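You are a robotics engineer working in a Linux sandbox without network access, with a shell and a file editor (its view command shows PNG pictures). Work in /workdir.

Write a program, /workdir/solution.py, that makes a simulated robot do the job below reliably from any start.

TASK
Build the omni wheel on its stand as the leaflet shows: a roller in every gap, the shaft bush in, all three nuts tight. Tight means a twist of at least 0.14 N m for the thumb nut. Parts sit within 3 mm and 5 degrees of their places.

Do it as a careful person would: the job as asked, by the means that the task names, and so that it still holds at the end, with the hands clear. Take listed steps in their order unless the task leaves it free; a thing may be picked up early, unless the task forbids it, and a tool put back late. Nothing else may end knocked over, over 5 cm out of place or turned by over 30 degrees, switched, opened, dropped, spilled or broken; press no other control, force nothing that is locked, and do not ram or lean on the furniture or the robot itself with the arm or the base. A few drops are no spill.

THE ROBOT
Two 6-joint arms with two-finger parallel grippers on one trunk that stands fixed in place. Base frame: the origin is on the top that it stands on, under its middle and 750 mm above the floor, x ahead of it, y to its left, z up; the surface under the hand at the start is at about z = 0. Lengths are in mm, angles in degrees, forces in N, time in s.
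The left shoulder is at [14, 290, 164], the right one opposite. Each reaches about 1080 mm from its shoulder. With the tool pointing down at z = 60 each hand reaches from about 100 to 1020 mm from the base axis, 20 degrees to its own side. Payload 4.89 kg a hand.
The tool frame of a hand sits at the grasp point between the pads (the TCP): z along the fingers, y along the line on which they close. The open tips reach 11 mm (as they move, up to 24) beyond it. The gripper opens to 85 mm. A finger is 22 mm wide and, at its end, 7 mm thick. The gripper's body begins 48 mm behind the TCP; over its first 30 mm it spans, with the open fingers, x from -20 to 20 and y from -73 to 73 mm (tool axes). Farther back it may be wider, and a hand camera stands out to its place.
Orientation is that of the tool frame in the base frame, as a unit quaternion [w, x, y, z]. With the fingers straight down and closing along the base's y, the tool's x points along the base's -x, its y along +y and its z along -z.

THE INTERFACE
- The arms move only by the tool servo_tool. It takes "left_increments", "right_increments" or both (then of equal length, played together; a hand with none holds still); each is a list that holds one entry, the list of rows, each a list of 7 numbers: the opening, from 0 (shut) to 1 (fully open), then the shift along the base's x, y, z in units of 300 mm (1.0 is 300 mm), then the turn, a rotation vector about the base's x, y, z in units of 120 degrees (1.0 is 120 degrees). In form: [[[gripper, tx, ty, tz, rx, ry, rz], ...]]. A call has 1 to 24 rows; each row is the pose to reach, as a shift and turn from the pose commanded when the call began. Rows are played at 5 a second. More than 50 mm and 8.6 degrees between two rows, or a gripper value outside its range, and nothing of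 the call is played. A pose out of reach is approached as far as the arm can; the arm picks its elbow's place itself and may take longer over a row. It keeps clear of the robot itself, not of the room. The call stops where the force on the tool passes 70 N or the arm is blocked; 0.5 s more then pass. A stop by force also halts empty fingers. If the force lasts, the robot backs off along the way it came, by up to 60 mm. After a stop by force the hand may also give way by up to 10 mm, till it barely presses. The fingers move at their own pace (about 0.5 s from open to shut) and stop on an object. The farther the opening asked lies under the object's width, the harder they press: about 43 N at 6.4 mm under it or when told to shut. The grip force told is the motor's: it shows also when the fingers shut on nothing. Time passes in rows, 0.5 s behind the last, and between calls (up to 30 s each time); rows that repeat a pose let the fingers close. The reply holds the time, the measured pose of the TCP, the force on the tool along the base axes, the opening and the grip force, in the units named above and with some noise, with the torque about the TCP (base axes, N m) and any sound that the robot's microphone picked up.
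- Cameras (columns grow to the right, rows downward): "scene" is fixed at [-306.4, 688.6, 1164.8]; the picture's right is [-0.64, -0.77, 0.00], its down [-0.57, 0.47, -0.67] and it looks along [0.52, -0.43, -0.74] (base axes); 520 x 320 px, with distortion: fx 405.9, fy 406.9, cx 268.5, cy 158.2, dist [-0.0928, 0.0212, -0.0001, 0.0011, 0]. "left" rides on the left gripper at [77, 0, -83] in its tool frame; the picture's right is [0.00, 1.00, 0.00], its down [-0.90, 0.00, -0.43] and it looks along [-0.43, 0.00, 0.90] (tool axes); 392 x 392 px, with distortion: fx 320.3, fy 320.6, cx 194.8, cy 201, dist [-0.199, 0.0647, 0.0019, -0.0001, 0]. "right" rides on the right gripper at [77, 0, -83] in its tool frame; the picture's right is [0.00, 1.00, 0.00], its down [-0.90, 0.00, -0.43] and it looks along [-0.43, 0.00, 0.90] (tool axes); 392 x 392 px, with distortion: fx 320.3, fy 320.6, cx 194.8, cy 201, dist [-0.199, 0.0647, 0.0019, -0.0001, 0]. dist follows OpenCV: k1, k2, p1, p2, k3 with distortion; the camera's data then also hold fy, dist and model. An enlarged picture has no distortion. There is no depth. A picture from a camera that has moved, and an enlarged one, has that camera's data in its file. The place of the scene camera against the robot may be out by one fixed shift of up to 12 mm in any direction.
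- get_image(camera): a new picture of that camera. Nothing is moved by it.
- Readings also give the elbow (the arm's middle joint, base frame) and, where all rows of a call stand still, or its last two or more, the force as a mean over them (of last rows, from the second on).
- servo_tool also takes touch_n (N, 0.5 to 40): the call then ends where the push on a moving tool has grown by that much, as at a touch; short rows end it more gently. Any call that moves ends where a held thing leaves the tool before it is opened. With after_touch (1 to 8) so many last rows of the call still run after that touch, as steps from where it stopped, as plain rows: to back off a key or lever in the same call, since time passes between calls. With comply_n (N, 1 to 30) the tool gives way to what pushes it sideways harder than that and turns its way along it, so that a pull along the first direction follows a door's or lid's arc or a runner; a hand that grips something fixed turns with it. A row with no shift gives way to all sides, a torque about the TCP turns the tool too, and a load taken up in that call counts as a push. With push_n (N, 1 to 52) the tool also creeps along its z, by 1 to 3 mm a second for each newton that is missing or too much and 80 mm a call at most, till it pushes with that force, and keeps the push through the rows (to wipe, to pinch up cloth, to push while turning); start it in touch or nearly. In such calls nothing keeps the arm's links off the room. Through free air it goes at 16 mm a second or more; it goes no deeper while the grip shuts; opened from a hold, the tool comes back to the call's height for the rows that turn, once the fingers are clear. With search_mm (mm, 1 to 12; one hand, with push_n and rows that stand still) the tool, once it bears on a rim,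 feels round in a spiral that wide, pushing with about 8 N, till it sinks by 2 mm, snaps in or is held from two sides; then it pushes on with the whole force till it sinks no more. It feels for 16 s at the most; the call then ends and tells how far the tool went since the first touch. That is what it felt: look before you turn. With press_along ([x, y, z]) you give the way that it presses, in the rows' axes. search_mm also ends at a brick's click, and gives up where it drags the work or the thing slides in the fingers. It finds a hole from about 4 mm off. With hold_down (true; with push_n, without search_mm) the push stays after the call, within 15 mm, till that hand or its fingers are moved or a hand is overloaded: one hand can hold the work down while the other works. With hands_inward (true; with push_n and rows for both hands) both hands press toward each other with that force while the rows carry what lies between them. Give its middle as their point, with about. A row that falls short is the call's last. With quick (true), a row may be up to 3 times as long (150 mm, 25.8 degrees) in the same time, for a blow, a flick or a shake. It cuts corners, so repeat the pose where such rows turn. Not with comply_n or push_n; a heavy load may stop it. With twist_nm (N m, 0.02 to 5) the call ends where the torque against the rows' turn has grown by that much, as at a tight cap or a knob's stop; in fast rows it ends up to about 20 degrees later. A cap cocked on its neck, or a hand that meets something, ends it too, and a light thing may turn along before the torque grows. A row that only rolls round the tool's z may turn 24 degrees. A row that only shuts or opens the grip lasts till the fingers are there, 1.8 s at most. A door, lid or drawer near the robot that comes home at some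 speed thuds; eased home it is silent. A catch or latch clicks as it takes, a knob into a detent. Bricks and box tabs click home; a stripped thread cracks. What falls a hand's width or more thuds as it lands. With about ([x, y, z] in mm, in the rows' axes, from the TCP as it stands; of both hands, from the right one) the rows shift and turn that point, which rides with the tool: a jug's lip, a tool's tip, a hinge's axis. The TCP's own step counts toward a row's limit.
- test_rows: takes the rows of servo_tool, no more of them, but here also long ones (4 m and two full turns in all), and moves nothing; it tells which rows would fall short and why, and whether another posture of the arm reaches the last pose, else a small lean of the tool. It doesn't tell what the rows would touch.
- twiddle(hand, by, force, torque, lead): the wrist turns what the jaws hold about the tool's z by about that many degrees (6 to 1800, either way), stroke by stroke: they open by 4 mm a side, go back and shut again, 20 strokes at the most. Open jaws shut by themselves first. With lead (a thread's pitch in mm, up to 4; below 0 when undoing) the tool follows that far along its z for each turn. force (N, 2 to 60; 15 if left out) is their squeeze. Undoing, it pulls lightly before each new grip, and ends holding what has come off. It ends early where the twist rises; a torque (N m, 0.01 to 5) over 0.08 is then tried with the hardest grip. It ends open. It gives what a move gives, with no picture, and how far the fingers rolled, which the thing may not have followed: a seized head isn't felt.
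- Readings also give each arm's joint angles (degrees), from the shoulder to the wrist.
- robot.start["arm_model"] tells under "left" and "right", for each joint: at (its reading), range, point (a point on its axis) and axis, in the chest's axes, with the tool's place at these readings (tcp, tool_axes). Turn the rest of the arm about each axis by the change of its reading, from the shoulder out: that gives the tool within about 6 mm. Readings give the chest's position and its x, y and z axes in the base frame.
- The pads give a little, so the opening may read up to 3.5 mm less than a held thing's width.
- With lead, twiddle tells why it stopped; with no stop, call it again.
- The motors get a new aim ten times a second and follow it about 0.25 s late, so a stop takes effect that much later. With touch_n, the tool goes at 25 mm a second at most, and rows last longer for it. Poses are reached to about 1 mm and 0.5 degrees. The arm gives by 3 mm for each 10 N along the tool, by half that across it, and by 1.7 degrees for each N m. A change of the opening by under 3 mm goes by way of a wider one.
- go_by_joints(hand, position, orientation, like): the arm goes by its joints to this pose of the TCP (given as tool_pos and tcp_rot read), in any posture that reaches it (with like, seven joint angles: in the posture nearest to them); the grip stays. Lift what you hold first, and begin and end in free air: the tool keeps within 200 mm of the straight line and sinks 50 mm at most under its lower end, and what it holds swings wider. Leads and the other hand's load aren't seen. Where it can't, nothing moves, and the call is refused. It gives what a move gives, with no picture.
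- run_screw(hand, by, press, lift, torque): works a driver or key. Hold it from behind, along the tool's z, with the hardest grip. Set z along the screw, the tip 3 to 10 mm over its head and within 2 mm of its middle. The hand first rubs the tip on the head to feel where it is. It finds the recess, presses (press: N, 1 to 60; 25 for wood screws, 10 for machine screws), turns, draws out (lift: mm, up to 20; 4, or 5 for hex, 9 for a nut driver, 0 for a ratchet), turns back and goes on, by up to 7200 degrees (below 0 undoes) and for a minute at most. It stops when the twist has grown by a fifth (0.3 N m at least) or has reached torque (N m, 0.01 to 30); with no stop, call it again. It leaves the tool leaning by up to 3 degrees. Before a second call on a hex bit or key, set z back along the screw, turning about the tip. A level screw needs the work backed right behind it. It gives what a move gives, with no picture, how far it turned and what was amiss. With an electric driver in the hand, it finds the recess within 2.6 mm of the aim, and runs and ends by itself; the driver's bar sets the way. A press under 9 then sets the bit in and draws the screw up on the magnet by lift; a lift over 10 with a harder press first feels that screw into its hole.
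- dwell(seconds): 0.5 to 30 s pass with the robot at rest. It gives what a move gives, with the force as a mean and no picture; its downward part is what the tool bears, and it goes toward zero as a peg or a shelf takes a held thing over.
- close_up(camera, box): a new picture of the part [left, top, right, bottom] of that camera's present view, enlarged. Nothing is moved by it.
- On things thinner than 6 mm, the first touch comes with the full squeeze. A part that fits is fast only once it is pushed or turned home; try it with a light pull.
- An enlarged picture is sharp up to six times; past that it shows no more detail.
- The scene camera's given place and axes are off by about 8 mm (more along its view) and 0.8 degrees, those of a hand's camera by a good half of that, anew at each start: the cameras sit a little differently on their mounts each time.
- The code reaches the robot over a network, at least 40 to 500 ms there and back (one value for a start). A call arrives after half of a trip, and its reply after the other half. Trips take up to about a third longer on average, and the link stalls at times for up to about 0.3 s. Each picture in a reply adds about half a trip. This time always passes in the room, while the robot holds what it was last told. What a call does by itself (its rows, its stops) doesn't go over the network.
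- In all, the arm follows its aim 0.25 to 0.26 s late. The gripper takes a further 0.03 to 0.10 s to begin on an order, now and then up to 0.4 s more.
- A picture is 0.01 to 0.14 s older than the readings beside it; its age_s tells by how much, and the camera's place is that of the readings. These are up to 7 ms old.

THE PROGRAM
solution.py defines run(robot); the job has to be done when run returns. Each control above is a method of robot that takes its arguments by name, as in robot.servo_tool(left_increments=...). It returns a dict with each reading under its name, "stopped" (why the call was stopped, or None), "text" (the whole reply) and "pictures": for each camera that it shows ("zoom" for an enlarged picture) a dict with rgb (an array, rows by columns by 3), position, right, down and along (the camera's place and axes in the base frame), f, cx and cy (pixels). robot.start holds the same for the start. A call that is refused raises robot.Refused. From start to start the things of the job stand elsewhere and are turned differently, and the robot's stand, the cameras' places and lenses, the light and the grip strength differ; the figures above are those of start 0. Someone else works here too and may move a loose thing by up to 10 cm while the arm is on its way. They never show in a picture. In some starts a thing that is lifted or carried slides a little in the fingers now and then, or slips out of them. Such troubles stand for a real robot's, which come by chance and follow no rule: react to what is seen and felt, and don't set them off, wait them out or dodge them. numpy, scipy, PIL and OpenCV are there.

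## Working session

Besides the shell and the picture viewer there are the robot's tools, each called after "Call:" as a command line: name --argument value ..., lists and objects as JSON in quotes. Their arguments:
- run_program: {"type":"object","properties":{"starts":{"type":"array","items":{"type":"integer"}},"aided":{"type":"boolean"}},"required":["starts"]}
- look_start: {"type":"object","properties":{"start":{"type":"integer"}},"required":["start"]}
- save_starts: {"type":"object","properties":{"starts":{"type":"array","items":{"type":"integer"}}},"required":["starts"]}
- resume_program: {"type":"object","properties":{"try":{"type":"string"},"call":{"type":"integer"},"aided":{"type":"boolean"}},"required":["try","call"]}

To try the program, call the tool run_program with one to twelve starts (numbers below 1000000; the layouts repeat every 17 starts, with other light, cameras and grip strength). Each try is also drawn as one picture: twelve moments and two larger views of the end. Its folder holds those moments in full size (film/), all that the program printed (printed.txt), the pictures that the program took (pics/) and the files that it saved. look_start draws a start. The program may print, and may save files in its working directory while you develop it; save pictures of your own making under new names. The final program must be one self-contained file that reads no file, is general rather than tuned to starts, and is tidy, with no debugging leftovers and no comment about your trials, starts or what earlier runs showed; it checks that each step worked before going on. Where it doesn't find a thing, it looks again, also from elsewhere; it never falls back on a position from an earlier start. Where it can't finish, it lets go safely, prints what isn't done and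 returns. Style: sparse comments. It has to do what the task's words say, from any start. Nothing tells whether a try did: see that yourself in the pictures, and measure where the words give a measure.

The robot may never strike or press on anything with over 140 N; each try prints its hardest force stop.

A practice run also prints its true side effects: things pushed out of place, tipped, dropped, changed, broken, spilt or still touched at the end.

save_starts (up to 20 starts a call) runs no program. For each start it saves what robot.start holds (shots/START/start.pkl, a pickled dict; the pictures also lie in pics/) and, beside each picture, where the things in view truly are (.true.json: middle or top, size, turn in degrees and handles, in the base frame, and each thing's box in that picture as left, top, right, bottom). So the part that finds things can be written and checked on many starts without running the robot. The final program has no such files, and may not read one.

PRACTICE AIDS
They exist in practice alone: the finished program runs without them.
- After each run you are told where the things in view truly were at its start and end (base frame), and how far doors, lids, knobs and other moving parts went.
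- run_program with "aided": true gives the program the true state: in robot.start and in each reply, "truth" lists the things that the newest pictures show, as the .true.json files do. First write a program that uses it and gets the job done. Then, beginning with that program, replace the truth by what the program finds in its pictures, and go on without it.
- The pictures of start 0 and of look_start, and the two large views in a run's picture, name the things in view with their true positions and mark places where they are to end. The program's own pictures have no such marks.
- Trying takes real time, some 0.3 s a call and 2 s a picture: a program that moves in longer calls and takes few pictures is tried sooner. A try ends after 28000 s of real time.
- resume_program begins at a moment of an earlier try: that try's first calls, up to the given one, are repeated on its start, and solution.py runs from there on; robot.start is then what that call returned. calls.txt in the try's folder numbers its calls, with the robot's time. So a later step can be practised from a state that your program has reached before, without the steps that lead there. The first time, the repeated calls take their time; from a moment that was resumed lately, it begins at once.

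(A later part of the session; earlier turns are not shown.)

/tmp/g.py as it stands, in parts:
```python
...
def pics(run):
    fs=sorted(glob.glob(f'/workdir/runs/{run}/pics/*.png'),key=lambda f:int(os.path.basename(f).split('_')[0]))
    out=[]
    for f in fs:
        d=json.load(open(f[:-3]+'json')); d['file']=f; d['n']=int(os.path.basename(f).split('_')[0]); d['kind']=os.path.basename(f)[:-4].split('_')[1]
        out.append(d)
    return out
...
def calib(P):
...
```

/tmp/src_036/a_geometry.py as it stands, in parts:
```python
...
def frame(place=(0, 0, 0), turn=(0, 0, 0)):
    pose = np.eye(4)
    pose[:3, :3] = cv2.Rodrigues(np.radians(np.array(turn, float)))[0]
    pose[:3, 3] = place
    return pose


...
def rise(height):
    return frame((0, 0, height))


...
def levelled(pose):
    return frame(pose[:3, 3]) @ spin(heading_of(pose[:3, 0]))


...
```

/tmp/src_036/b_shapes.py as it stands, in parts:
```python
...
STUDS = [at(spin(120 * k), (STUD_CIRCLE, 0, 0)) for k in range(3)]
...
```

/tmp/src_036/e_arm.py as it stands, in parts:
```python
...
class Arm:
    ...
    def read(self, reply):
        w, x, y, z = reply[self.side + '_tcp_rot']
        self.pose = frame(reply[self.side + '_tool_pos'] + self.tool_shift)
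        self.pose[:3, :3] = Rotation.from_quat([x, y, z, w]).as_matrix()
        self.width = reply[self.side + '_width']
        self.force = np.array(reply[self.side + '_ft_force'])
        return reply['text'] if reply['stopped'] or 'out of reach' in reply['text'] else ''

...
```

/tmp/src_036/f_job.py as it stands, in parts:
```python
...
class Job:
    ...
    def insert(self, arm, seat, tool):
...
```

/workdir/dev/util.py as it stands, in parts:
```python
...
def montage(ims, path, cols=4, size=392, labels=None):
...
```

Call:
run_program --starts '[120,121,122,123,124,125,126,127,128,129,130,131]'

```text
start 120: the program ran to its end; ended at 1363 s after 1019 calls; force stops 0; side effects: none; picture: runs/036_start120/film.png
truly, at the start (base frame, mm): roller carrier middle [239.0, 355.0, 16.0], turned 2.0 degrees; rubber roller middle [450.0, -200.0, 22.0], turned -90.0 degrees; rubber roller middle [450.0, -252.0, 22.0], turned -90.0 degrees; rubber roller middle [450.0, -304.0, 22.0], turned -90.0 degrees; rubber roller middle [450.0, -356.0, 22.0], turned -90.0 degrees; rubber roller middle [450.0, -408.0, 22.0], turned -90.0 degrees; rubber roller middle [450.0, -460.0, 22.0], turned -90.0 degrees; carrier cover middle [420.0, 387.0, 13.0], turned -73.0 degrees; roller carrier middle [209.0, 157.0, 16.0], turned -84.0 degrees; rubber roller middle [365.0, -200.0, 22.0], turned -90.0 degrees; rubber roller middle [365.0, -252.0, 22.0], turned -90.0 degrees; rubber roller middle [365.0, -304.0, 22.0], turned -90.0 degrees; rubber roller middle [365.0, -356.0, 22.0], turned -90.0 degrees; rubber roller middle [365.0, -408.0, 22.0], turned -90.0 degrees; rubber roller middle [365.0, -460.0, 22.0], turned -90.0 degrees; carrier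 cover middle [443.0, 166.0, 13.0], turned -16.0 degrees
truly, at the end (base frame, mm): roller carrier middle [330.0, -50.0, 42.0], turned 30.0 degrees; rubber roller middle [287.0, -75.0, 47.0], turned -150.0 degrees; rubber roller middle [304.0, -93.0, 73.0], turned 60.0 degrees; rubber roller middle [330.0, -100.0, 47.0], turned 89.0 degrees; carrier cover middle [329.0, -50.0, 55.0], turned -90.0 degrees; roller carrier middle [329.0, -50.0, 68.0], turned -90.0 degrees; carrier cover middle [329.0, -50.0, 81.0], turned -90.0 degrees; shaft bush middle [329.0, -50.0, 67.0], turned 70.0 degrees; thumb nut middle [316.0, -75.0, 93.0], turned 178.0 degrees; drink bottle cap middle [631.0, -514.0, 228.0], turned -65.0 degrees; wheel parts board middle [360.0, -330.0, 12.0], turned -90.0 degrees; drink bottle middle [631.0, -514.0, 118.0], turned -65.0 degrees; block middle [599.0, -403.0, 38.0], turned -67.0 degrees; wheel leaflet middle [635.0, 320.0, 133.0], turned -90.0 degrees; wheel parts board middle [354.0, 245.0, 4.0], turned -95.0 degrees; cardboard flap middle [621.0, -243.0, 64.0], turned to -0.0 degrees (shut 0.0, open 150.0)
truly, parts that move: cardboard flap turns from 0 (shut) to 150 (open) degrees: -0 at the start, -0 to -0 on the way, -0 at the end
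roller: it slipped out; trying again
roller: it slipped out; trying again
roller: it slipped out; trying again
The wheel is built.

start 121: the program ran to its end; ended at 1559 s after 923 calls; force stops 0; side effects: none; picture: runs/036_start121/film.png
truly, at the start (base frame, mm): roller carrier middle [278.0, 414.0, 16.0], turned -74.0 degrees; rubber roller middle [450.0, -100.0, 22.0], turned -90.0 degrees; rubber roller middle [450.0, -152.0, 22.0], turned -90.0 degrees; rubber roller middle [450.0, -204.0, 22.0], turned -90.0 degrees; rubber roller middle [450.0, -256.0, 22.0], turned -90.0 degrees; rubber roller middle [450.0, -308.0, 22.0], turned -90.0 degrees; rubber roller middle [450.0, -360.0, 22.0], turned -90.0 degrees; carrier cover middle [430.0, 425.0, 13.0], turned -94.0 degrees; roller carrier middle [243.0, 249.0, 16.0], turned 25.0 degrees; rubber roller middle [365.0, -100.0, 22.0], turned -90.0 degrees; rubber roller middle [365.0, -152.0, 22.0], turned -90.0 degrees; rubber roller middle [365.0, -204.0, 22.0], turned -90.0 degrees; rubber roller middle [365.0, -256.0, 22.0], turned -90.0 degrees; rubber roller middle [365.0, -308.0, 22.0], turned -90.0 degrees; rubber roller middle [365.0, -360.0, 22.0], turned -90.0 degrees; carrier cover middle [436.0, 248.0, 13.0], turned -73.0 degrees
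truly, at the end (base frame, mm): roller carrier middle [329.0, 50.0, 42.0], turned -90.0 degrees; rubber roller middle [329.0, 0.0, 47.0], turned -90.0 degrees; rubber roller middle [355.0, 92.0, 72.0], turned -120.0 degrees; rubber roller middle [304.0, 6.0, 73.0], turned -120.0 degrees; rubber roller middle [379.0, 49.0, 72.0], turned 0.0 degrees; carrier cover middle [330.0, 50.0, 55.0], turned 150.0 degrees; roller carrier middle [329.0, 50.0, 68.0], turned 30.0 degrees; rubber roller middle [285.0, 25.0, 47.0], turned -150.0 degrees; rubber roller middle [353.0, 6.0, 73.0], turned -60.0 degrees; rubber roller middle [279.0, 50.0, 73.0], turned 180.0 degrees; rubber roller middle [305.0, 93.0, 72.0], turned 120.0 degrees; rubber roller middle [286.0, 75.0, 47.0], turned -30.0 degrees; carrier cover middle [329.0, 50.0, 81.0], turned -90.0 degrees; shaft bush middle [329.0, 50.0, 67.0], turned 1.0 degrees; thumb nut middle [315.0, 26.0, 93.0], turned -34.0 degrees; thumb nut middle [358.0, 50.0, 93.0], turned -34.0 degrees
The wheel is built.

start 122: the program ran to its end; ended at 1224 s after 867 calls; force stops 0; side effects: none; picture: runs/036_start122/film.png
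truly, at the start (base frame, mm): roller carrier middle [232.0, 397.0, 16.0], turned -131.0 degrees; rubber roller middle [432.0, -206.0, 22.0], turned -88.0 degrees; rubber roller middle [434.0, -258.0, 22.0], turned -88.0 degrees; rubber roller middle [437.0, -310.0, 22.0], turned -88.0 degrees; rubber roller middle [439.0, -362.0, 22.0], turned -88.0 degrees; rubber roller middle [441.0, -414.0, 22.0], turned -88.0 degrees; rubber roller middle [443.0, -465.0, 22.0], turned -88.0 degrees; carrier cover middle [417.0, 418.0, 11.0], turned 178.0 degrees; roller carrier middle [247.0, 240.0, 16.0], turned 2.0 degrees; rubber roller middle [347.0, -209.0, 22.0], turned -88.0 degrees; rubber roller middle [350.0, -261.0, 22.0], turned -88.0 degrees; rubber roller middle [352.0, -313.0, 22.0], turned -88.0 degrees; rubber roller middle [354.0, -365.0, 22.0], turned -88.0 degrees; rubber roller middle [356.0, -417.0, 22.0], turned -88.0 degrees; rubber roller middle [359.0, -469.0, 22.0], turned -88.0 degrees; carrier cover middle [442.0, 166.0, 13.0], turned -57.0 degrees
truly, at the end (base frame, mm): roller carrier middle [329.0, -51.0, 42.0], turned -90.0 degrees; rubber roller middle [330.0, -101.0, 47.0], turned 90.0 degrees; rubber roller middle [286.0, -76.0, 47.0], turned 30.0 degrees; carrier cover middle [329.0, -51.0, 55.0], turned 150.0 degrees; roller carrier middle [329.0, -51.0, 68.0], turned 30.0 degrees; rubber roller middle [304.0, -94.0, 73.0], turned -120.0 degrees; carrier cover middle [329.0, -50.0, 81.0], turned -90.0 degrees; shaft bush middle [329.0, -51.0, 67.0], turned -16.0 degrees; thumb nut middle [315.0, -75.0, 93.0], turned 31.0 degrees; wheel parts board middle [348.0, -340.0, 12.0], turned -88.0 degrees; drink bottle middle [631.0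, -514.0, 118.0], turned -65.0 degrees; wheel leaflet middle [635.0, 320.0, 133.0], turned -90.0 degrees; wheel parts board middle [360.0, 242.0, 4.0], turned -89.0 degrees; block middle [668.0, -387.0, 38.0], turned -103.0 degrees; cardboard flap middle [621.0, -243.0, 64.0], turned to -0.0 degrees (shut 0.0, open 150.0)
truly, parts that move: cardboard flap turns from 0 (shut) to 150 (open) degrees: -0 at the start, -0 to -0 on the way, -0 at the end
The wheel is built.

start 123: the program ran to its end; ended at 1348 s after 861 calls; force stops 0; side effects: none; picture: runs/036_start123/film.png
truly, at the start (base frame, mm): roller carrier middle [228.0, 332.0, 16.0], turned 161.0 degrees; rubber roller middle [453.0, -194.0, 22.0], turned -93.0 degrees; rubber roller middle [450.0, -246.0, 22.0], turned -93.0 degrees; rubber roller middle [447.0, -298.0, 22.0], turned -93.0 degrees; rubber roller middle [444.0, -350.0, 22.0], turned -93.0 degrees; rubber roller middle [441.0, -402.0, 22.0], turned -93.0 degrees; rubber roller middle [438.0, -454.0, 22.0], turned -93.0 degrees; carrier cover middle [440.0, 308.0, 13.0], turned -98.0 degrees; roller carrier middle [234.0, 152.0, 16.0], turned -88.0 degrees; rubber roller middle [368.0, -189.0, 22.0], turned -93.0 degrees; rubber roller middle [365.0, -241.0, 22.0], turned -93.0 degrees; rubber roller middle [362.0, -293.0, 22.0], turned -93.0 degrees; rubber roller middle [359.0, -345.0, 22.0], turned -93.0 degrees; rubber roller middle [356.0, -397.0, 22.0], turned -93.0 degrees; rubber roller middle [353.0, -449.0, 22.0], turned -93.0 degrees; carrier cover middle [440.0, 152.0, 13.0], turned -58.0 degrees
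truly, at the end (base frame, mm): roller carrier middle [329.0, -50.0, 42.0], turned 149.0 degrees; rubber roller middle [329.0, 0.0, 47.0], turned -91.0 degrees; rubber roller middle [285.0, -74.0, 47.0], turned -150.0 degrees; rubber roller middle [354.0, -8.0, 72.0], turned 60.0 degrees; rubber roller middle [379.0, -51.0, 72.0], turned 0.0 degrees; rubber roller middle [329.0, -100.0, 47.0], turned 89.0 degrees; carrier cover middle [329.0, -50.0, 55.0], turned -91.0 degrees; roller carrier middle [329.0, -50.0, 68.0], turned -90.0 degrees; rubber roller middle [279.0, -50.0, 73.0], turned -180.0 degrees; rubber roller middle [354.0, -94.0, 72.0], turned -61.0 degrees; rubber roller middle [303.0, -93.0, 73.0], turned 59.0 degrees; rubber roller middle [305.0, -7.0, 72.0], turned 119.0 degrees; rubber roller middle [286.0, -25.0, 47.0], turned -31.0 degrees; carrier cover middle [329.0, -50.0, 81.0], turned -90.0 degrees; shaft bush middle [329.0, -50.0, 67.0], turned 116.0 degrees; thumb nut middle [316.0, -26.0, 93.0], turned -174.0 degrees
The wheel is built.

start 124: the program ran to its end; ended at 1455 s after 997 calls; force stops 0; side effects: none; picture: runs/036_start124/film.png
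truly, at the start (base frame, mm): roller carrier middle [264.0, 429.0, 16.0], turned -97.0 degrees; rubber roller middle [450.0, -150.0, 22.0], turned -90.0 degrees; rubber roller middle [450.0, -202.0, 22.0], turned -90.0 degrees; rubber roller middle [450.0, -254.0, 22.0], turned -90.0 degrees; rubber roller middle [450.0, -306.0, 22.0], turned -90.0 degrees; rubber roller middle [450.0, -358.0, 22.0], turned -90.0 degrees; rubber roller middle [450.0, -410.0, 22.0], turned -90.0 degrees; carrier cover middle [435.0, 379.0, 13.0], turned -97.0 degrees; roller carrier middle [205.0, 202.0, 16.0], turned -32.0 degrees; rubber roller middle [365.0, -150.0, 22.0], turned -90.0 degrees; rubber roller middle [365.0, -202.0, 22.0], turned -90.0 degrees; rubber roller middle [365.0, -254.0, 22.0], turned -90.0 degrees; rubber roller middle [365.0, -306.0, 22.0], turned -90.0 degrees; rubber roller middle [365.0, -358.0, 22.0], turned -90.0 degrees; rubber roller middle [365.0, -410.0, 22.0], turned -90.0 degrees; carrier cover middle [437.0, 223.0, 13.0], turned -57.0 degrees
truly, at the end (base frame, mm): roller carrier middle [329.0, 0.0, 42.0], turned -90.0 degrees; rubber roller middle [329.0, -50.0, 47.0], turned 90.0 degrees; carrier cover middle [329.0, 0.0, 55.0], turned 150.0 degrees; roller carrier middle [329.0, 0.0, 68.0], turned -90.0 degrees; rubber roller middle [304.0, -44.0, 73.0], turned -120.0 degrees; rubber roller middle [354.0, -44.0, 73.0], turned 120.0 degrees; rubber roller middle [279.0, 0.0, 73.0], turned 0.0 degrees; rubber roller middle [286.0, -25.0, 47.0], turned 30.0 degrees; carrier cover middle [329.0, 0.0, 81.0], turned -90.0 degrees; shaft bush middle [329.0, -1.0, 67.0], turned 35.0 degrees; thumb nut middle [316.0, -25.0, 93.0], turned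 123.0 degrees; drink bottle cap middle [631.0, -464.0, 228.0], turned -65.0 degrees; drink bottle middle [631.0, -464.0, 118.0], turned -65.0 degrees; wheel parts board middle [356.0, 300.0, 4.0], turned -89.0 degrees; wheel parts board middle [360.0, -280.0, 12.0], turned -90.0 degrees; wheel leaflet middle [635.0, 370.0, 133.0], turned -90.0 degrees
nut: it slipped out; trying again
The wheel is built.

start 125: the program ran to its end; ended at 1378 s after 964 calls; force stops 0; side effects: none; picture: runs/036_start125/film.png
truly, at the start (base frame, mm): roller carrier middle [210.0, 334.0, 15.0], turned -107.0 degrees; rubber roller middle [455.0, -219.0, 22.0], turned -95.0 degrees; rubber roller middle [451.0, -271.0, 22.0], turned -95.0 degrees; rubber roller middle [446.0, -323.0, 22.0], turned -95.0 degrees; rubber roller middle [442.0, -375.0, 22.0], turned -95.0 degrees; rubber roller middle [438.0, -427.0, 22.0], turned -95.0 degrees; rubber roller middle [433.0, -479.0, 22.0], turned -95.0 degrees; carrier cover middle [431.0, 344.0, 13.0], turned 152.0 degrees; roller carrier middle [297.0, 167.0, 16.0], turned -107.0 degrees; rubber roller middle [370.0, -212.0, 22.0], turned -95.0 degrees; rubber roller middle [366.0, -264.0, 22.0], turned -95.0 degrees; rubber roller middle [362.0, -316.0, 22.0], turned -95.0 degrees; rubber roller middle [357.0, -368.0, 22.0], turned -95.0 degrees; rubber roller middle [353.0, -420.0, 22.0], turned -95.0 degrees; rubber roller middle [348.0, -471.0, 22.0], turned -95.0 degrees; carrier cover middle [446.0, 126.0, 13.0], turned -86.0 degrees
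truly, at the end (base frame, mm): roller carrier middle [330.0, -51.0, 42.0], turned -89.0 degrees; rubber roller middle [330.0, -1.0, 47.0], turned 91.0 degrees; rubber roller middle [305.0, -93.0, 73.0], turned 60.0 degrees; rubber roller middle [356.0, -93.0, 72.0], turned 120.0 degrees; carrier cover middle [330.0, -50.0, 55.0], turned 150.0 degrees; roller carrier middle [330.0, -50.0, 68.0], turned -90.0 degrees; rubber roller middle [287.0, -76.0, 47.0], turned -150.0 degrees; rubber roller middle [355.0, -7.0, 72.0], turned -119.0 degrees; rubber roller middle [281.0, -50.0, 72.0], turned -179.0 degrees; rubber roller middle [306.0, -7.0, 72.0], turned 120.0 degrees; rubber roller middle [330.0, -101.0, 47.0], turned 90.0 degrees; rubber roller middle [287.0, -26.0, 47.0], turned -29.0 degrees; carrier cover middle [330.0, -50.0, 81.0], turned -90.0 degrees; shaft bush middle [330.0, -50.0, 67.0], turned -86.0 degrees; thumb nut middle [316.0, -74.0, 93.0], turned 114.0 degrees; thumb nut middle [316.0, -26.0, 93.0], turned -147.0 degrees
orange carrier: it slipped out; trying again
The wheel is built.

start 126: the program ran to its end; ended at 1483 s after 936 calls; force stops 0; side effects: none; picture: runs/036_start126/film.png
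truly, at the start (base frame, mm): roller carrier middle [228.0, 440.0, 16.0], turned 129.0 degrees; rubber roller middle [451.0, -92.0, 22.0], turned -91.0 degrees; rubber roller middle [450.0, -144.0, 22.0], turned -91.0 degrees; rubber roller middle [449.0, -196.0, 22.0], turned -91.0 degrees; rubber roller middle [448.0, -248.0, 22.0], turned -91.0 degrees; rubber roller middle [446.0, -300.0, 22.0], turned -91.0 degrees; rubber roller middle [445.0, -352.0, 22.0], turned -91.0 degrees; roller carrier middle [237.0, 206.0, 16.0], turned -5.0 degrees; rubber roller middle [366.0, -90.0, 22.0], turned -91.0 degrees; rubber roller middle [365.0, -142.0, 22.0], turned -91.0 degrees; rubber roller middle [364.0, -194.0, 22.0], turned -91.0 degrees; rubber roller middle [363.0, -246.0, 22.0], turned -91.0 degrees; rubber roller middle [361.0, -298.0, 22.0], turned -91.0 degrees; rubber roller middle [360.0, -350.0, 22.0], turned -91.0 degrees; shaft bush middle [450.0, -1.0, 31.0], turned 40.0 degrees; thumb nut middle [233.0, -247.0, 16.0], turned 67.0 degrees
truly, at the end (base frame, mm): roller carrier middle [330.0, 50.0, 42.0], turned 151.0 degrees; rubber roller middle [287.0, 24.0, 47.0], turned -149.0 degrees; rubber roller middle [379.0, 50.0, 72.0], turned 180.0 degrees; rubber roller middle [330.0, -1.0, 47.0], turned 91.0 degrees; carrier cover middle [329.0, 50.0, 55.0], turned 150.0 degrees; roller carrier middle [329.0, 49.0, 68.0], turned 30.0 degrees; rubber roller middle [354.0, 6.0, 72.0], turned -60.0 degrees; rubber roller middle [304.0, 6.0, 73.0], turned -120.0 degrees; rubber roller middle [304.0, 92.0, 72.0], turned -60.0 degrees; rubber roller middle [354.0, 92.0, 72.0], turned -120.0 degrees; rubber roller middle [279.0, 50.0, 73.0], turned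 0.0 degrees; carrier cover middle [329.0, 49.0, 81.0], turned -90.0 degrees; shaft bush middle [329.0, 49.0, 67.0], turned 56.0 degrees; thumb nut middle [316.0, 74.0, 93.0], turned 71.0 degrees; thumb nut middle [316.0, 25.0, 93.0], turned -140.0 degrees; thumb nut middle [358.0, 50.0, 93.0], turned -53.0 degrees
The wheel is built.

start 127: the program ran to its end; ended at 1424 s after 943 calls; force stops 0; side effects: none; picture: runs/036_start127/film.png
truly, at the start (base frame, mm): roller carrier middle [263.0, 440.0, 16.0], turned -163.0 degrees; rubber roller middle [444.0, -107.0, 22.0], turned -91.0 degrees; rubber roller middle [444.0, -159.0, 22.0], turned -91.0 degrees; rubber roller middle [443.0, -211.0, 22.0], turned -91.0 degrees; rubber roller middle [442.0, -263.0, 22.0], turned -91.0 degrees; rubber roller middle [442.0, -315.0, 22.0], turned -91.0 degrees; rubber roller middle [441.0, -367.0, 22.0], turned -91.0 degrees; carrier cover middle [416.0, 424.0, 13.0], turned -93.0 degrees; roller carrier middle [256.0, 249.0, 16.0], turned 11.0 degrees; rubber roller middle [359.0, -106.0, 22.0], turned -91.0 degrees; rubber roller middle [359.0, -158.0, 22.0], turned -91.0 degrees; rubber roller middle [358.0, -210.0, 22.0], turned -91.0 degrees; rubber roller middle [357.0, -262.0, 22.0], turned -91.0 degrees; rubber roller middle [357.0, -314.0, 22.0], turned -91.0 degrees; rubber roller middle [356.0, -366.0, 22.0], turned -91.0 degrees; carrier cover middle [425.0, 248.0, 13.0], turned 76.0 degrees
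truly, at the end (base frame, mm): roller carrier middle [330.0, 50.0, 42.0], turned 149.0 degrees; rubber roller middle [330.0, 0.0, 47.0], turned -90.0 degrees; carrier cover middle [330.0, 50.0, 55.0], turned 149.0 degrees; roller carrier middle [330.0, 50.0, 68.0], turned 29.0 degrees; rubber roller middle [304.0, 7.0, 72.0], turned -121.0 degrees; rubber roller middle [305.0, 93.0, 73.0], turned -61.0 degrees; rubber roller middle [280.0, 50.0, 73.0], turned -180.0 degrees; rubber roller middle [355.0, 92.0, 73.0], turned -120.0 degrees; rubber roller middle [354.0, 6.0, 72.0], turned 119.0 degrees; rubber roller middle [287.0, 25.0, 47.0], turned 29.0 degrees; carrier cover middle [330.0, 50.0, 81.0], turned 29.0 degrees; shaft bush middle [330.0, 50.0, 67.0], turned 161.0 degrees; thumb nut middle [316.0, 25.0, 93.0], turned 85.0 degrees; thumb nut middle [358.0, 49.0, 93.0], turned 23.0 degrees; thumb nut middle [316.0, 74.0, 93.0], turned -61.0 degrees; drink bottle cap middle [631.0, -414.0, 228.0], turned -65.0 degrees
grey cover: it slipped out; trying again
bush: it slipped out; trying again
The wheel is built.

start 128: the program ran to its end; ended at 1754 s after 1137 calls; force stops 0; side effects: none; picture: runs/036_start128/film.png
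truly, at the start (base frame, mm): roller carrier middle [242.0, 329.0, 16.0], turned 92.0 degrees; rubber roller middle [450.0, -200.0, 22.0], turned -90.0 degrees; rubber roller middle [450.0, -252.0, 22.0], turned -90.0 degrees; rubber roller middle [450.0, -304.0, 22.0], turned -90.0 degrees; rubber roller middle [450.0, -356.0, 22.0], turned -90.0 degrees; rubber roller middle [450.0, -408.0, 22.0], turned -90.0 degrees; rubber roller middle [450.0, -460.0, 22.0], turned -90.0 degrees; carrier cover middle [448.0, 340.0, 13.0], turned 12.0 degrees; roller carrier middle [225.0, 121.0, 16.0], turned 169.0 degrees; rubber roller middle [365.0, -200.0, 22.0], turned -90.0 degrees; rubber roller middle [365.0, -252.0, 22.0], turned -90.0 degrees; rubber roller middle [365.0, -304.0, 22.0], turned -90.0 degrees; rubber roller middle [365.0, -356.0, 22.0], turned -90.0 degrees; rubber roller middle [365.0, -408.0, 22.0], turned -90.0 degrees; rubber roller middle [365.0, -460.0, 22.0], turned -90.0 degrees; carrier cover middle [459.0, 153.0, 13.0], turned -100.0 degrees
truly, at the end (base frame, mm): roller carrier middle [329.0, -50.0, 42.0], turned 30.0 degrees; rubber roller middle [303.0, -93.0, 72.0], turned -120.0 degrees; rubber roller middle [354.0, -93.0, 73.0], turned -60.0 degrees; rubber roller middle [304.0, -7.0, 72.0], turned 120.0 degrees; rubber roller middle [379.0, -50.0, 72.0], turned 0.0 degrees; rubber roller middle [279.0, -49.0, 72.0], turned 0.0 degrees; rubber roller middle [353.0, -7.0, 72.0], turned 60.0 degrees; carrier cover middle [329.0, -50.0, 55.0], turned -90.0 degrees; roller carrier middle [329.0, -50.0, 68.0], turned 150.0 degrees; rubber roller middle [286.0, -75.0, 47.0], turned -149.0 degrees; rubber roller middle [330.0,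 -99.0, 47.0], turned -90.0 degrees; rubber roller middle [286.0, -25.0, 47.0], turned -30.0 degrees; rubber roller middle [329.0, 1.0, 47.0], turned 90.0 degrees; carrier cover middle [329.0, -50.0, 81.0], turned -90.0 degrees; shaft bush middle [329.0, -50.0, 67.0], turned -162.0 degrees; thumb nut middle [316.0, -74.0, 93.0], turned -149.0 degrees
grey cover: it is not seated; trying again
The wheel is built.

start 129: the program ran to its end; ended at 1229 s after 877 calls; force stops 0; side effects: none; picture: runs/036_start129/film.png
truly, at the start (base frame, mm): roller carrier middle [258.0, 372.0, 16.0], turned 133.0 degrees; rubber roller middle [450.0, -200.0, 22.0], turned -90.0 degrees; rubber roller middle [450.0, -252.0, 22.0], turned -90.0 degrees; rubber roller middle [450.0, -304.0, 22.0], turned -90.0 degrees; rubber roller middle [450.0, -356.0, 22.0], turned -90.0 degrees; rubber roller middle [450.0, -408.0, 22.0], turned -90.0 degrees; rubber roller middle [450.0, -460.0, 22.0], turned -90.0 degrees; carrier cover middle [426.0, 365.0, 13.0], turned 103.0 degrees; roller carrier middle [236.0, 174.0, 16.0], turned 16.0 degrees; rubber roller middle [365.0, -200.0, 22.0], turned -90.0 degrees; rubber roller middle [365.0, -252.0, 22.0], turned -90.0 degrees; rubber roller middle [365.0, -304.0, 22.0], turned -90.0 degrees; rubber roller middle [365.0, -356.0, 22.0], turned -90.0 degrees; rubber roller middle [365.0, -408.0, 22.0], turned -90.0 degrees; rubber roller middle [365.0, -460.0, 22.0], turned -90.0 degrees; carrier cover middle [434.0, 200.0, 13.0], turned -92.0 degrees
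truly, at the end (base frame, mm): roller carrier middle [329.0, -50.0, 42.0], turned 151.0 degrees; rubber roller middle [330.0, -100.0, 47.0], turned -89.0 degrees; rubber roller middle [286.0, -76.0, 47.0], turned 31.0 degrees; carrier cover middle [329.0, -50.0, 55.0], turned 30.0 degrees; roller carrier middle [329.0, -50.0, 68.0], turned 30.0 degrees; rubber roller middle [303.0, -94.0, 72.0], turned -120.0 degrees; rubber roller middle [353.0, -94.0, 72.0], turned 119.0 degrees; carrier cover middle [329.0, -50.0, 81.0], turned -90.0 degrees; shaft bush middle [329.0, -50.0, 67.0], turned 64.0 degrees; thumb nut middle [315.0, -75.0, 93.0], turned 50.0 degrees; drink bottle cap middle [631.0, -514.0, 228.0], turned -65.0 degrees; wheel parts board middle [360.0, -330.0, 12.0], turned -90.0 degrees; drink bottle middle [631.0, -514.0, 118.0], turned -65.0 degrees; wheel leaflet middle [635.0, 320.0, 133.0], turned -90.0 degrees; wheel parts board middle [352.0, 233.0, 4.0], turned -82.0 degrees; block middle [667.0, -376.0, 38.0], turned -106.0 degrees
The wheel is built.

start 130: the program ran to its end; ended at 1403 s after 904 calls; force stops 0; side effects: none; picture: runs/036_start130/film.png
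truly, at the start (base frame, mm): roller carrier middle [278.0, 364.0, 16.0], turned -2.0 degrees; rubber roller middle [436.0, -218.0, 22.0], turned -88.0 degrees; rubber roller middle [437.0, -270.0, 22.0], turned -88.0 degrees; rubber roller middle [439.0, -322.0, 22.0], turned -88.0 degrees; rubber roller middle [440.0, -374.0, 22.0], turned -88.0 degrees; rubber roller middle [442.0, -426.0, 22.0], turned -88.0 degrees; rubber roller middle [444.0, -478.0, 22.0], turned -88.0 degrees; carrier cover middle [444.0, 299.0, 13.0], turned -100.0 degrees; roller carrier middle [208.0, 219.0, 16.0], turned 101.0 degrees; rubber roller middle [351.0, -221.0, 22.0], turned -88.0 degrees; rubber roller middle [352.0, -272.0, 22.0], turned -88.0 degrees; rubber roller middle [354.0, -324.0, 22.0], turned -88.0 degrees; rubber roller middle [355.0, -376.0, 22.0], turned -88.0 degrees; rubber roller middle [357.0, -428.0, 22.0], turned -88.0 degrees; rubber roller middle [359.0, -480.0, 22.0], turned -88.0 degrees; carrier cover middle [439.0, 143.0, 13.0], turned -60.0 degrees
truly, at the end (base frame, mm): roller carrier middle [329.0, -50.0, 42.0], turned -90.0 degrees; rubber roller middle [330.0, -100.0, 47.0], turned 91.0 degrees; rubber roller middle [305.0, -7.0, 72.0], turned 120.0 degrees; rubber roller middle [330.0, -1.0, 47.0], turned 90.0 degrees; carrier cover middle [329.0, -50.0, 55.0], turned -90.0 degrees; roller carrier middle [329.0, -50.0, 68.0], turned 30.0 degrees; rubber roller middle [286.0, -75.0, 47.0], turned -150.0 degrees; rubber roller middle [354.0, -7.0, 72.0], turned -120.0 degrees; rubber roller middle [280.0, -50.0, 73.0], turned 0.0 degrees; rubber roller middle [304.0, -93.0, 73.0], turned 60.0 degrees; rubber roller middle [286.0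, -25.0, 47.0], turned -30.0 degrees; carrier cover middle [329.0, -50.0, 81.0], turned -90.0 degrees; shaft bush middle [329.0, -50.0, 67.0], turned 177.0 degrees; thumb nut middle [358.0, -50.0, 93.0], turned 75.0 degrees; thumb nut middle [316.0, -26.0, 93.0], turned -175.0 degrees; thumb nut middle [316.0, -74.0, 93.0], turned -75.0 degrees
The wheel is built.

start 131: the program ran to its end; ended at 1501 s after 891 calls; force stops 0; side effects: none; picture: runs/036_start131/film.png
truly, at the start (base frame, mm): roller carrier middle [281.0, 408.0, 16.0], turned 95.0 degrees; rubber roller middle [450.0, -150.0, 22.0], turned -90.0 degrees; rubber roller middle [450.0, -202.0, 22.0], turned -90.0 degrees; rubber roller middle [450.0, -254.0, 22.0], turned -90.0 degrees; rubber roller middle [450.0, -306.0, 22.0], turned -90.0 degrees; rubber roller middle [450.0, -358.0, 22.0], turned -90.0 degrees; rubber roller middle [450.0, -410.0, 22.0], turned -90.0 degrees; carrier cover middle [444.0, 342.0, 13.0], turned -100.0 degrees; roller carrier middle [231.0, 219.0, 16.0], turned 52.0 degrees; rubber roller middle [365.0, -150.0, 22.0], turned -90.0 degrees; rubber roller middle [365.0, -202.0, 22.0], turned -90.0 degrees; rubber roller middle [365.0, -254.0, 22.0], turned -90.0 degrees; rubber roller middle [365.0, -306.0, 22.0], turned -90.0 degrees; rubber roller middle [365.0, -358.0, 22.0], turned -90.0 degrees; rubber roller middle [365.0, -410.0, 22.0], turned -90.0 degrees; carrier cover middle [439.0, 186.0, 13.0], turned -60.0 degrees
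truly, at the end (base frame, mm): roller carrier middle [330.0, -1.0, 42.0], turned 30.0 degrees; rubber roller middle [287.0, -26.0, 47.0], turned -150.0 degrees; rubber roller middle [380.0, -1.0, 72.0], turned 180.0 degrees; rubber roller middle [329.0, -51.0, 47.0], turned 90.0 degrees; carrier cover middle [330.0, -1.0, 55.0], turned -90.0 degrees; roller carrier middle [330.0, -1.0, 68.0], turned 30.0 degrees; rubber roller middle [354.0, 42.0, 72.0], turned -120.0 degrees; rubber roller middle [354.0, -44.0, 73.0], turned -60.0 degrees; rubber roller middle [305.0, 43.0, 72.0], turned 120.0 degrees; rubber roller middle [304.0, -44.0, 73.0], turned 59.0 degrees; rubber roller middle [280.0, 0.0, 72.0], turned 0.0 degrees; carrier cover middle [330.0, -1.0, 81.0], turned -90.0 degrees; shaft bush middle [329.0, -1.0, 67.0], turned -17.0 degrees; thumb nut middle [358.0, 0.0, 93.0], turned 99.0 degrees; thumb nut middle [316.0, -25.0, 93.0], turned 16.0 degrees; thumb nut middle [316.0, 24.0, 93.0], turned -147.0 degrees
The wheel is built.
```

```bash
cd /workdir/dev; ls ../runs/036_start120/film; cat > /tmp/m.py <<'E'
import sys; sys.path.insert(0,'/tmp')
from g import *
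from multiprocessing import Pool
def one(run):
    P=pics(run); c,stand,score=calib(P); st=levelled(stand); ims=[]; txt=[]
    Z=[d for d in P if d['kind']=='zoom']
    def centred(place,tol):
        out=[]
        for d in Z:
            A=np.array([d['right'],d['down'],d['along']]); l=A@(place-np.array(d['position']))
            u=l[:2]/l[2]*d['f']+(d['cx'],d['cy'])
            if norm(u-196)*l[2]/d['f']<tol: out.append((d,392*l[2]/d['f']))
        return out
    for k in range(3):
        seat=st@rise(93-34)@frame(STUDS[k])
        d=[d for d,w in centred(seat[:3,3],9) if w<60][-1]
        ims.append(cv2.imread(d['file'])[:,:,::-1])
    f=sorted(glob.glob(f'/workdir/runs/{run}/film/*'))
    im=cv2.imread(f[11])[:,:,::-1]; h,w=im.shape[:2]
    ims.append(im[:int(.75*h),int(.33*w):int(.33*w)+int(.75*h)])
    return ims
if __name__=='__main__':
    runs=[os.path.basename(p) for p in sorted(glob.glob('/workdir/runs/036_*'))]
    R=Pool(2).map(one,runs)
    montage([i for r in R for i in r],'/tmp/m036.png',8,200,[r[-3:] for r in runs for _ in range(4)])
E
OMP_NUM_THREADS=1 python3 /tmp/m.py
```

```text
00_0s.png
01_38s.png
02_89s.png
03_163s.png
04_228s.png
05_322s.png
06_499s.png
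07_685s.png
08_848s.png
09_990s.png
10_1221s.png
11_1363s.png
```

View /tmp/m036.png

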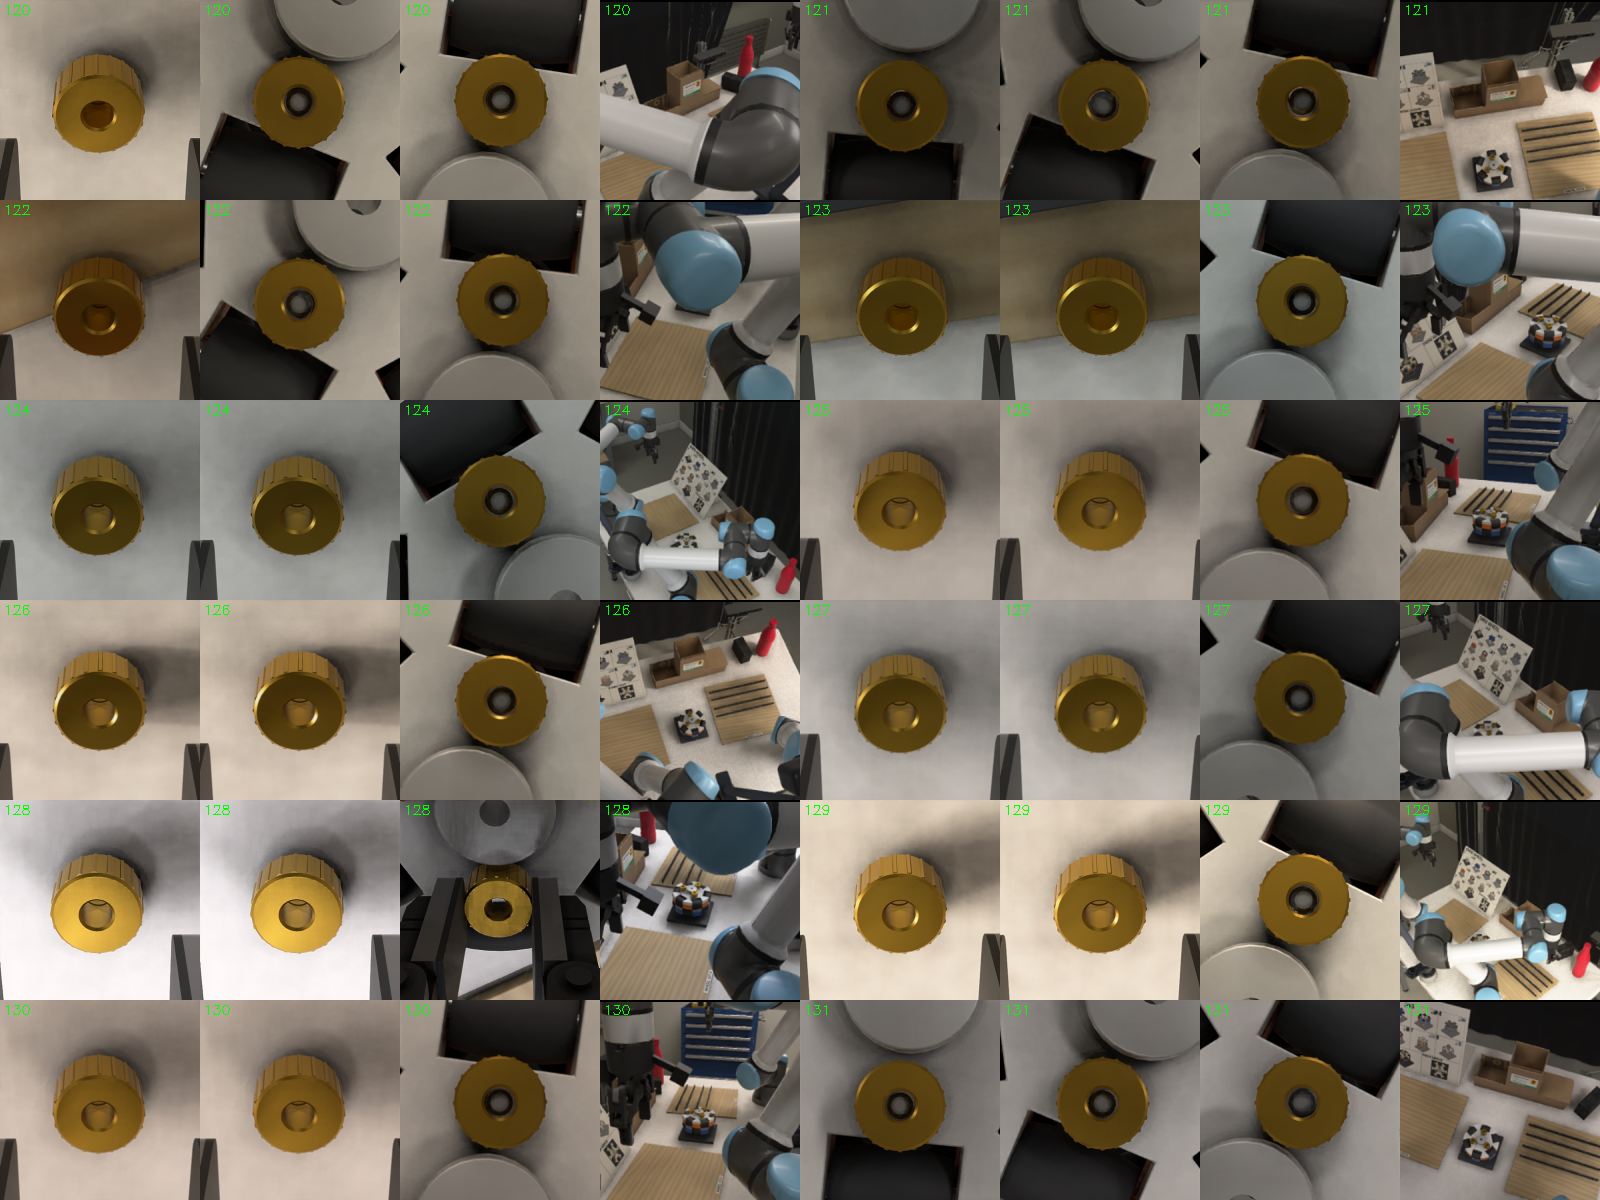

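```bash
cd /workdir/dev; python3 - <<'E'
s=open('/tmp/m.py').read()
s=s.replace("if norm(u-196)*l[2]/d['f']<tol:","if l[2]>50 and norm(u-196)*l[2]/d['f']<tol:")
s=s.replace("if w<60][-1]","if w<60 and d['along'][2]<-.96][-1]").replace("seat[:3,3],9)","seat[:3,3],14)")
a=s.index("    f=sorted("); b=s.index("    return ims")
s=s[:a]+"""    W=[d for d,w in centred((st@rise(30))[:3,3],20) if 120<w<190 and d['along'][2]<-.96 and d['n']>Z[12]['n']]
    def brown(d):
        im=cv2.imread(d['file'])[140:250,140:250].astype(float).mean((0,1)); return im[2]/im[0]
    o=[i for i,d in enumerate(W) if brown(d)>1.6]
    ims+=[cv2.imread(d['file'])[:,:,::-1] for d in (W[o[0]-1],W[-1])]
"""+s[b:]
s=s.replace("'/tmp/m036.png',8,200","'/tmp/m036.png',10,160").replace("range(4)]","range(5)]")
open('/tmp/m.py','w').write(s)
E
OMP_NUM_THREADS=1 python3 /tmp/m.py
```

```text
(no output)
```

View /tmp/m036.png

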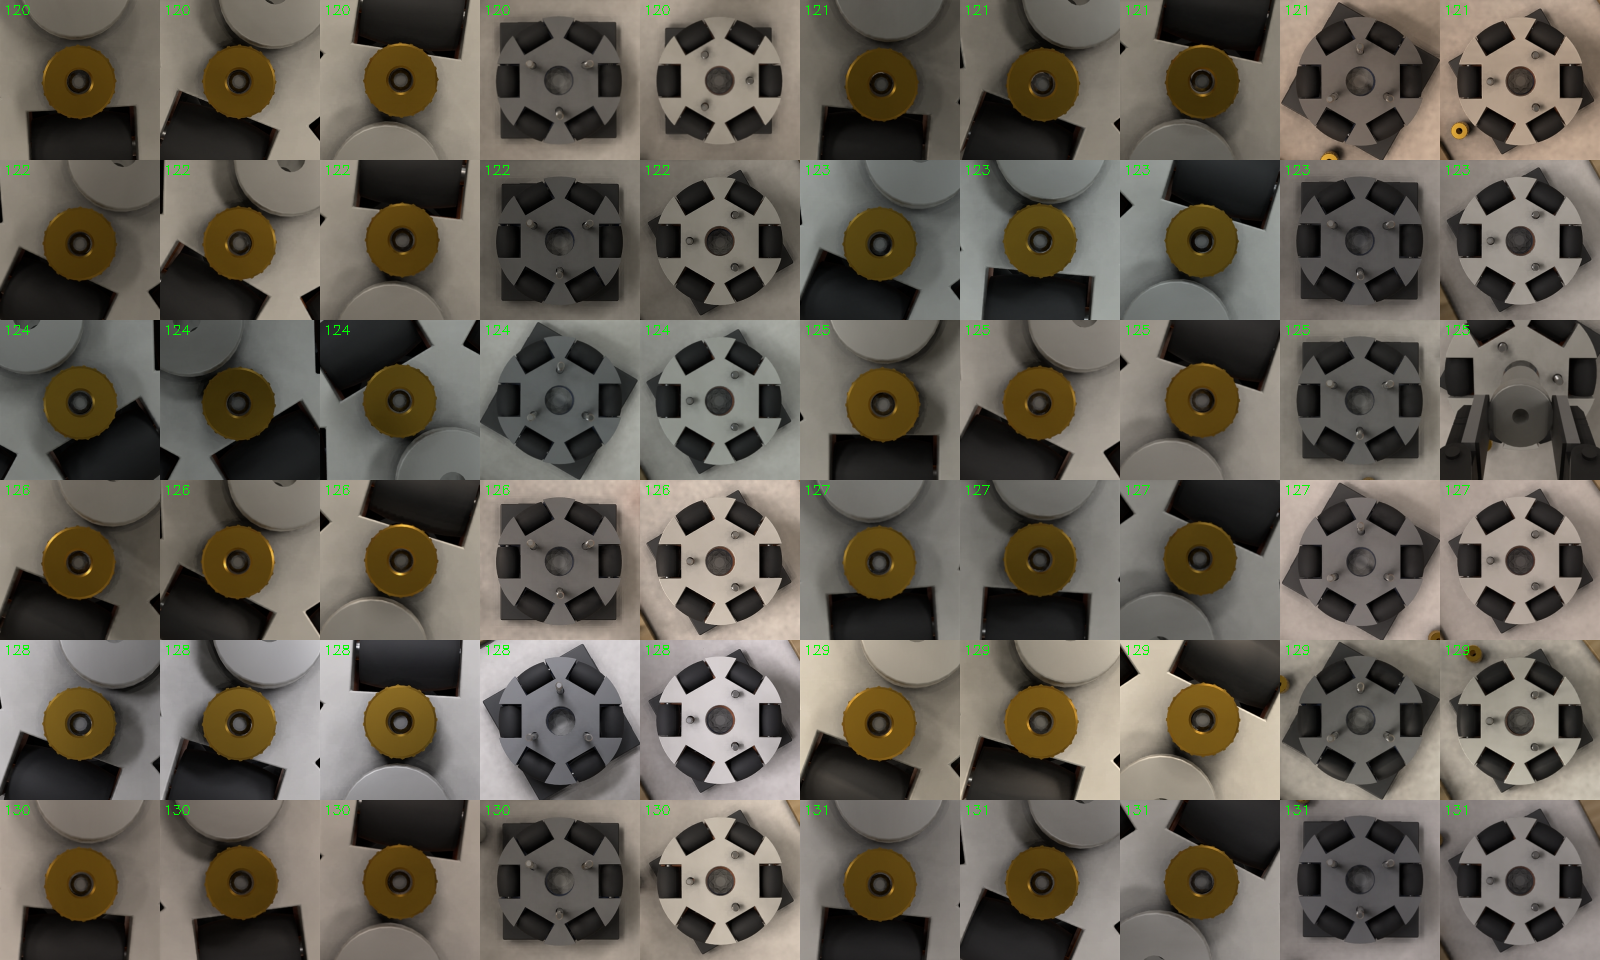

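```bash
cd /workdir; cmp solution.py runs/036_start131/solution.py && echo same; grep -nE "open\(|pickle|imwrite|truth|\.save|import " solution.py; grep -n "#" solution.py | grep -v -- "-----" ; cat runs/036_*/printed.txt | sort | uniq -c; cat > /tmp/m2.py <<'E'
import sys; sys.path.insert(0,'/tmp')
from g import *
P=[d for d in pics('036_start125') if d['kind']=='zoom' and d['along'][2]<-.99 and norm(np.array(d['position'][:2])-(330,-50))<12][-2:]
montage([cv2.imread(d['file'])[:,:,::-1] for d in P],'/tmp/o.png',2,260,[d['n'] for d in P])
E
python3 /tmp/m2.py
```

```text
same
5:import contextlib
6:import functools
7:import itertools
9:import cv2
10:import numpy as np
11:from numpy.linalg import inv, norm
12:from scipy import ndimage
13:from scipy.spatial.transform import Rotation
632:    while least < score < 0.6:  # a shadow or a highlight may have been taken for an edge
744:        # The pale leaflet shows only by its drawings, so narrow gaps in the clutter are closed.
851:    # reach
927:    # motion
944:            if reply['stopped']:  # the resting arm, too, is now commanded to be where it is
1003:    # pictures
1403:    # planning
1477:    # handling
1620:    # nuts
1681:        # A weak grip slips on the knurl, so the margin is given up if it cannot be had.
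     12 The wheel is built.
      1 bush: it slipped out; trying again
      1 grey cover: it is not seated; trying again
      1 grey cover: it slipped out; trying again
      1 nut: it slipped out; trying again
      1 orange carrier: it slipped out; trying again
      3 roller: it slipped out; trying again
```

View /tmp/o.png

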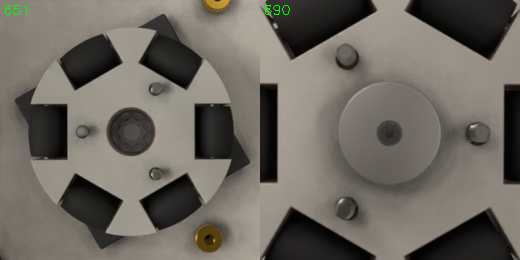

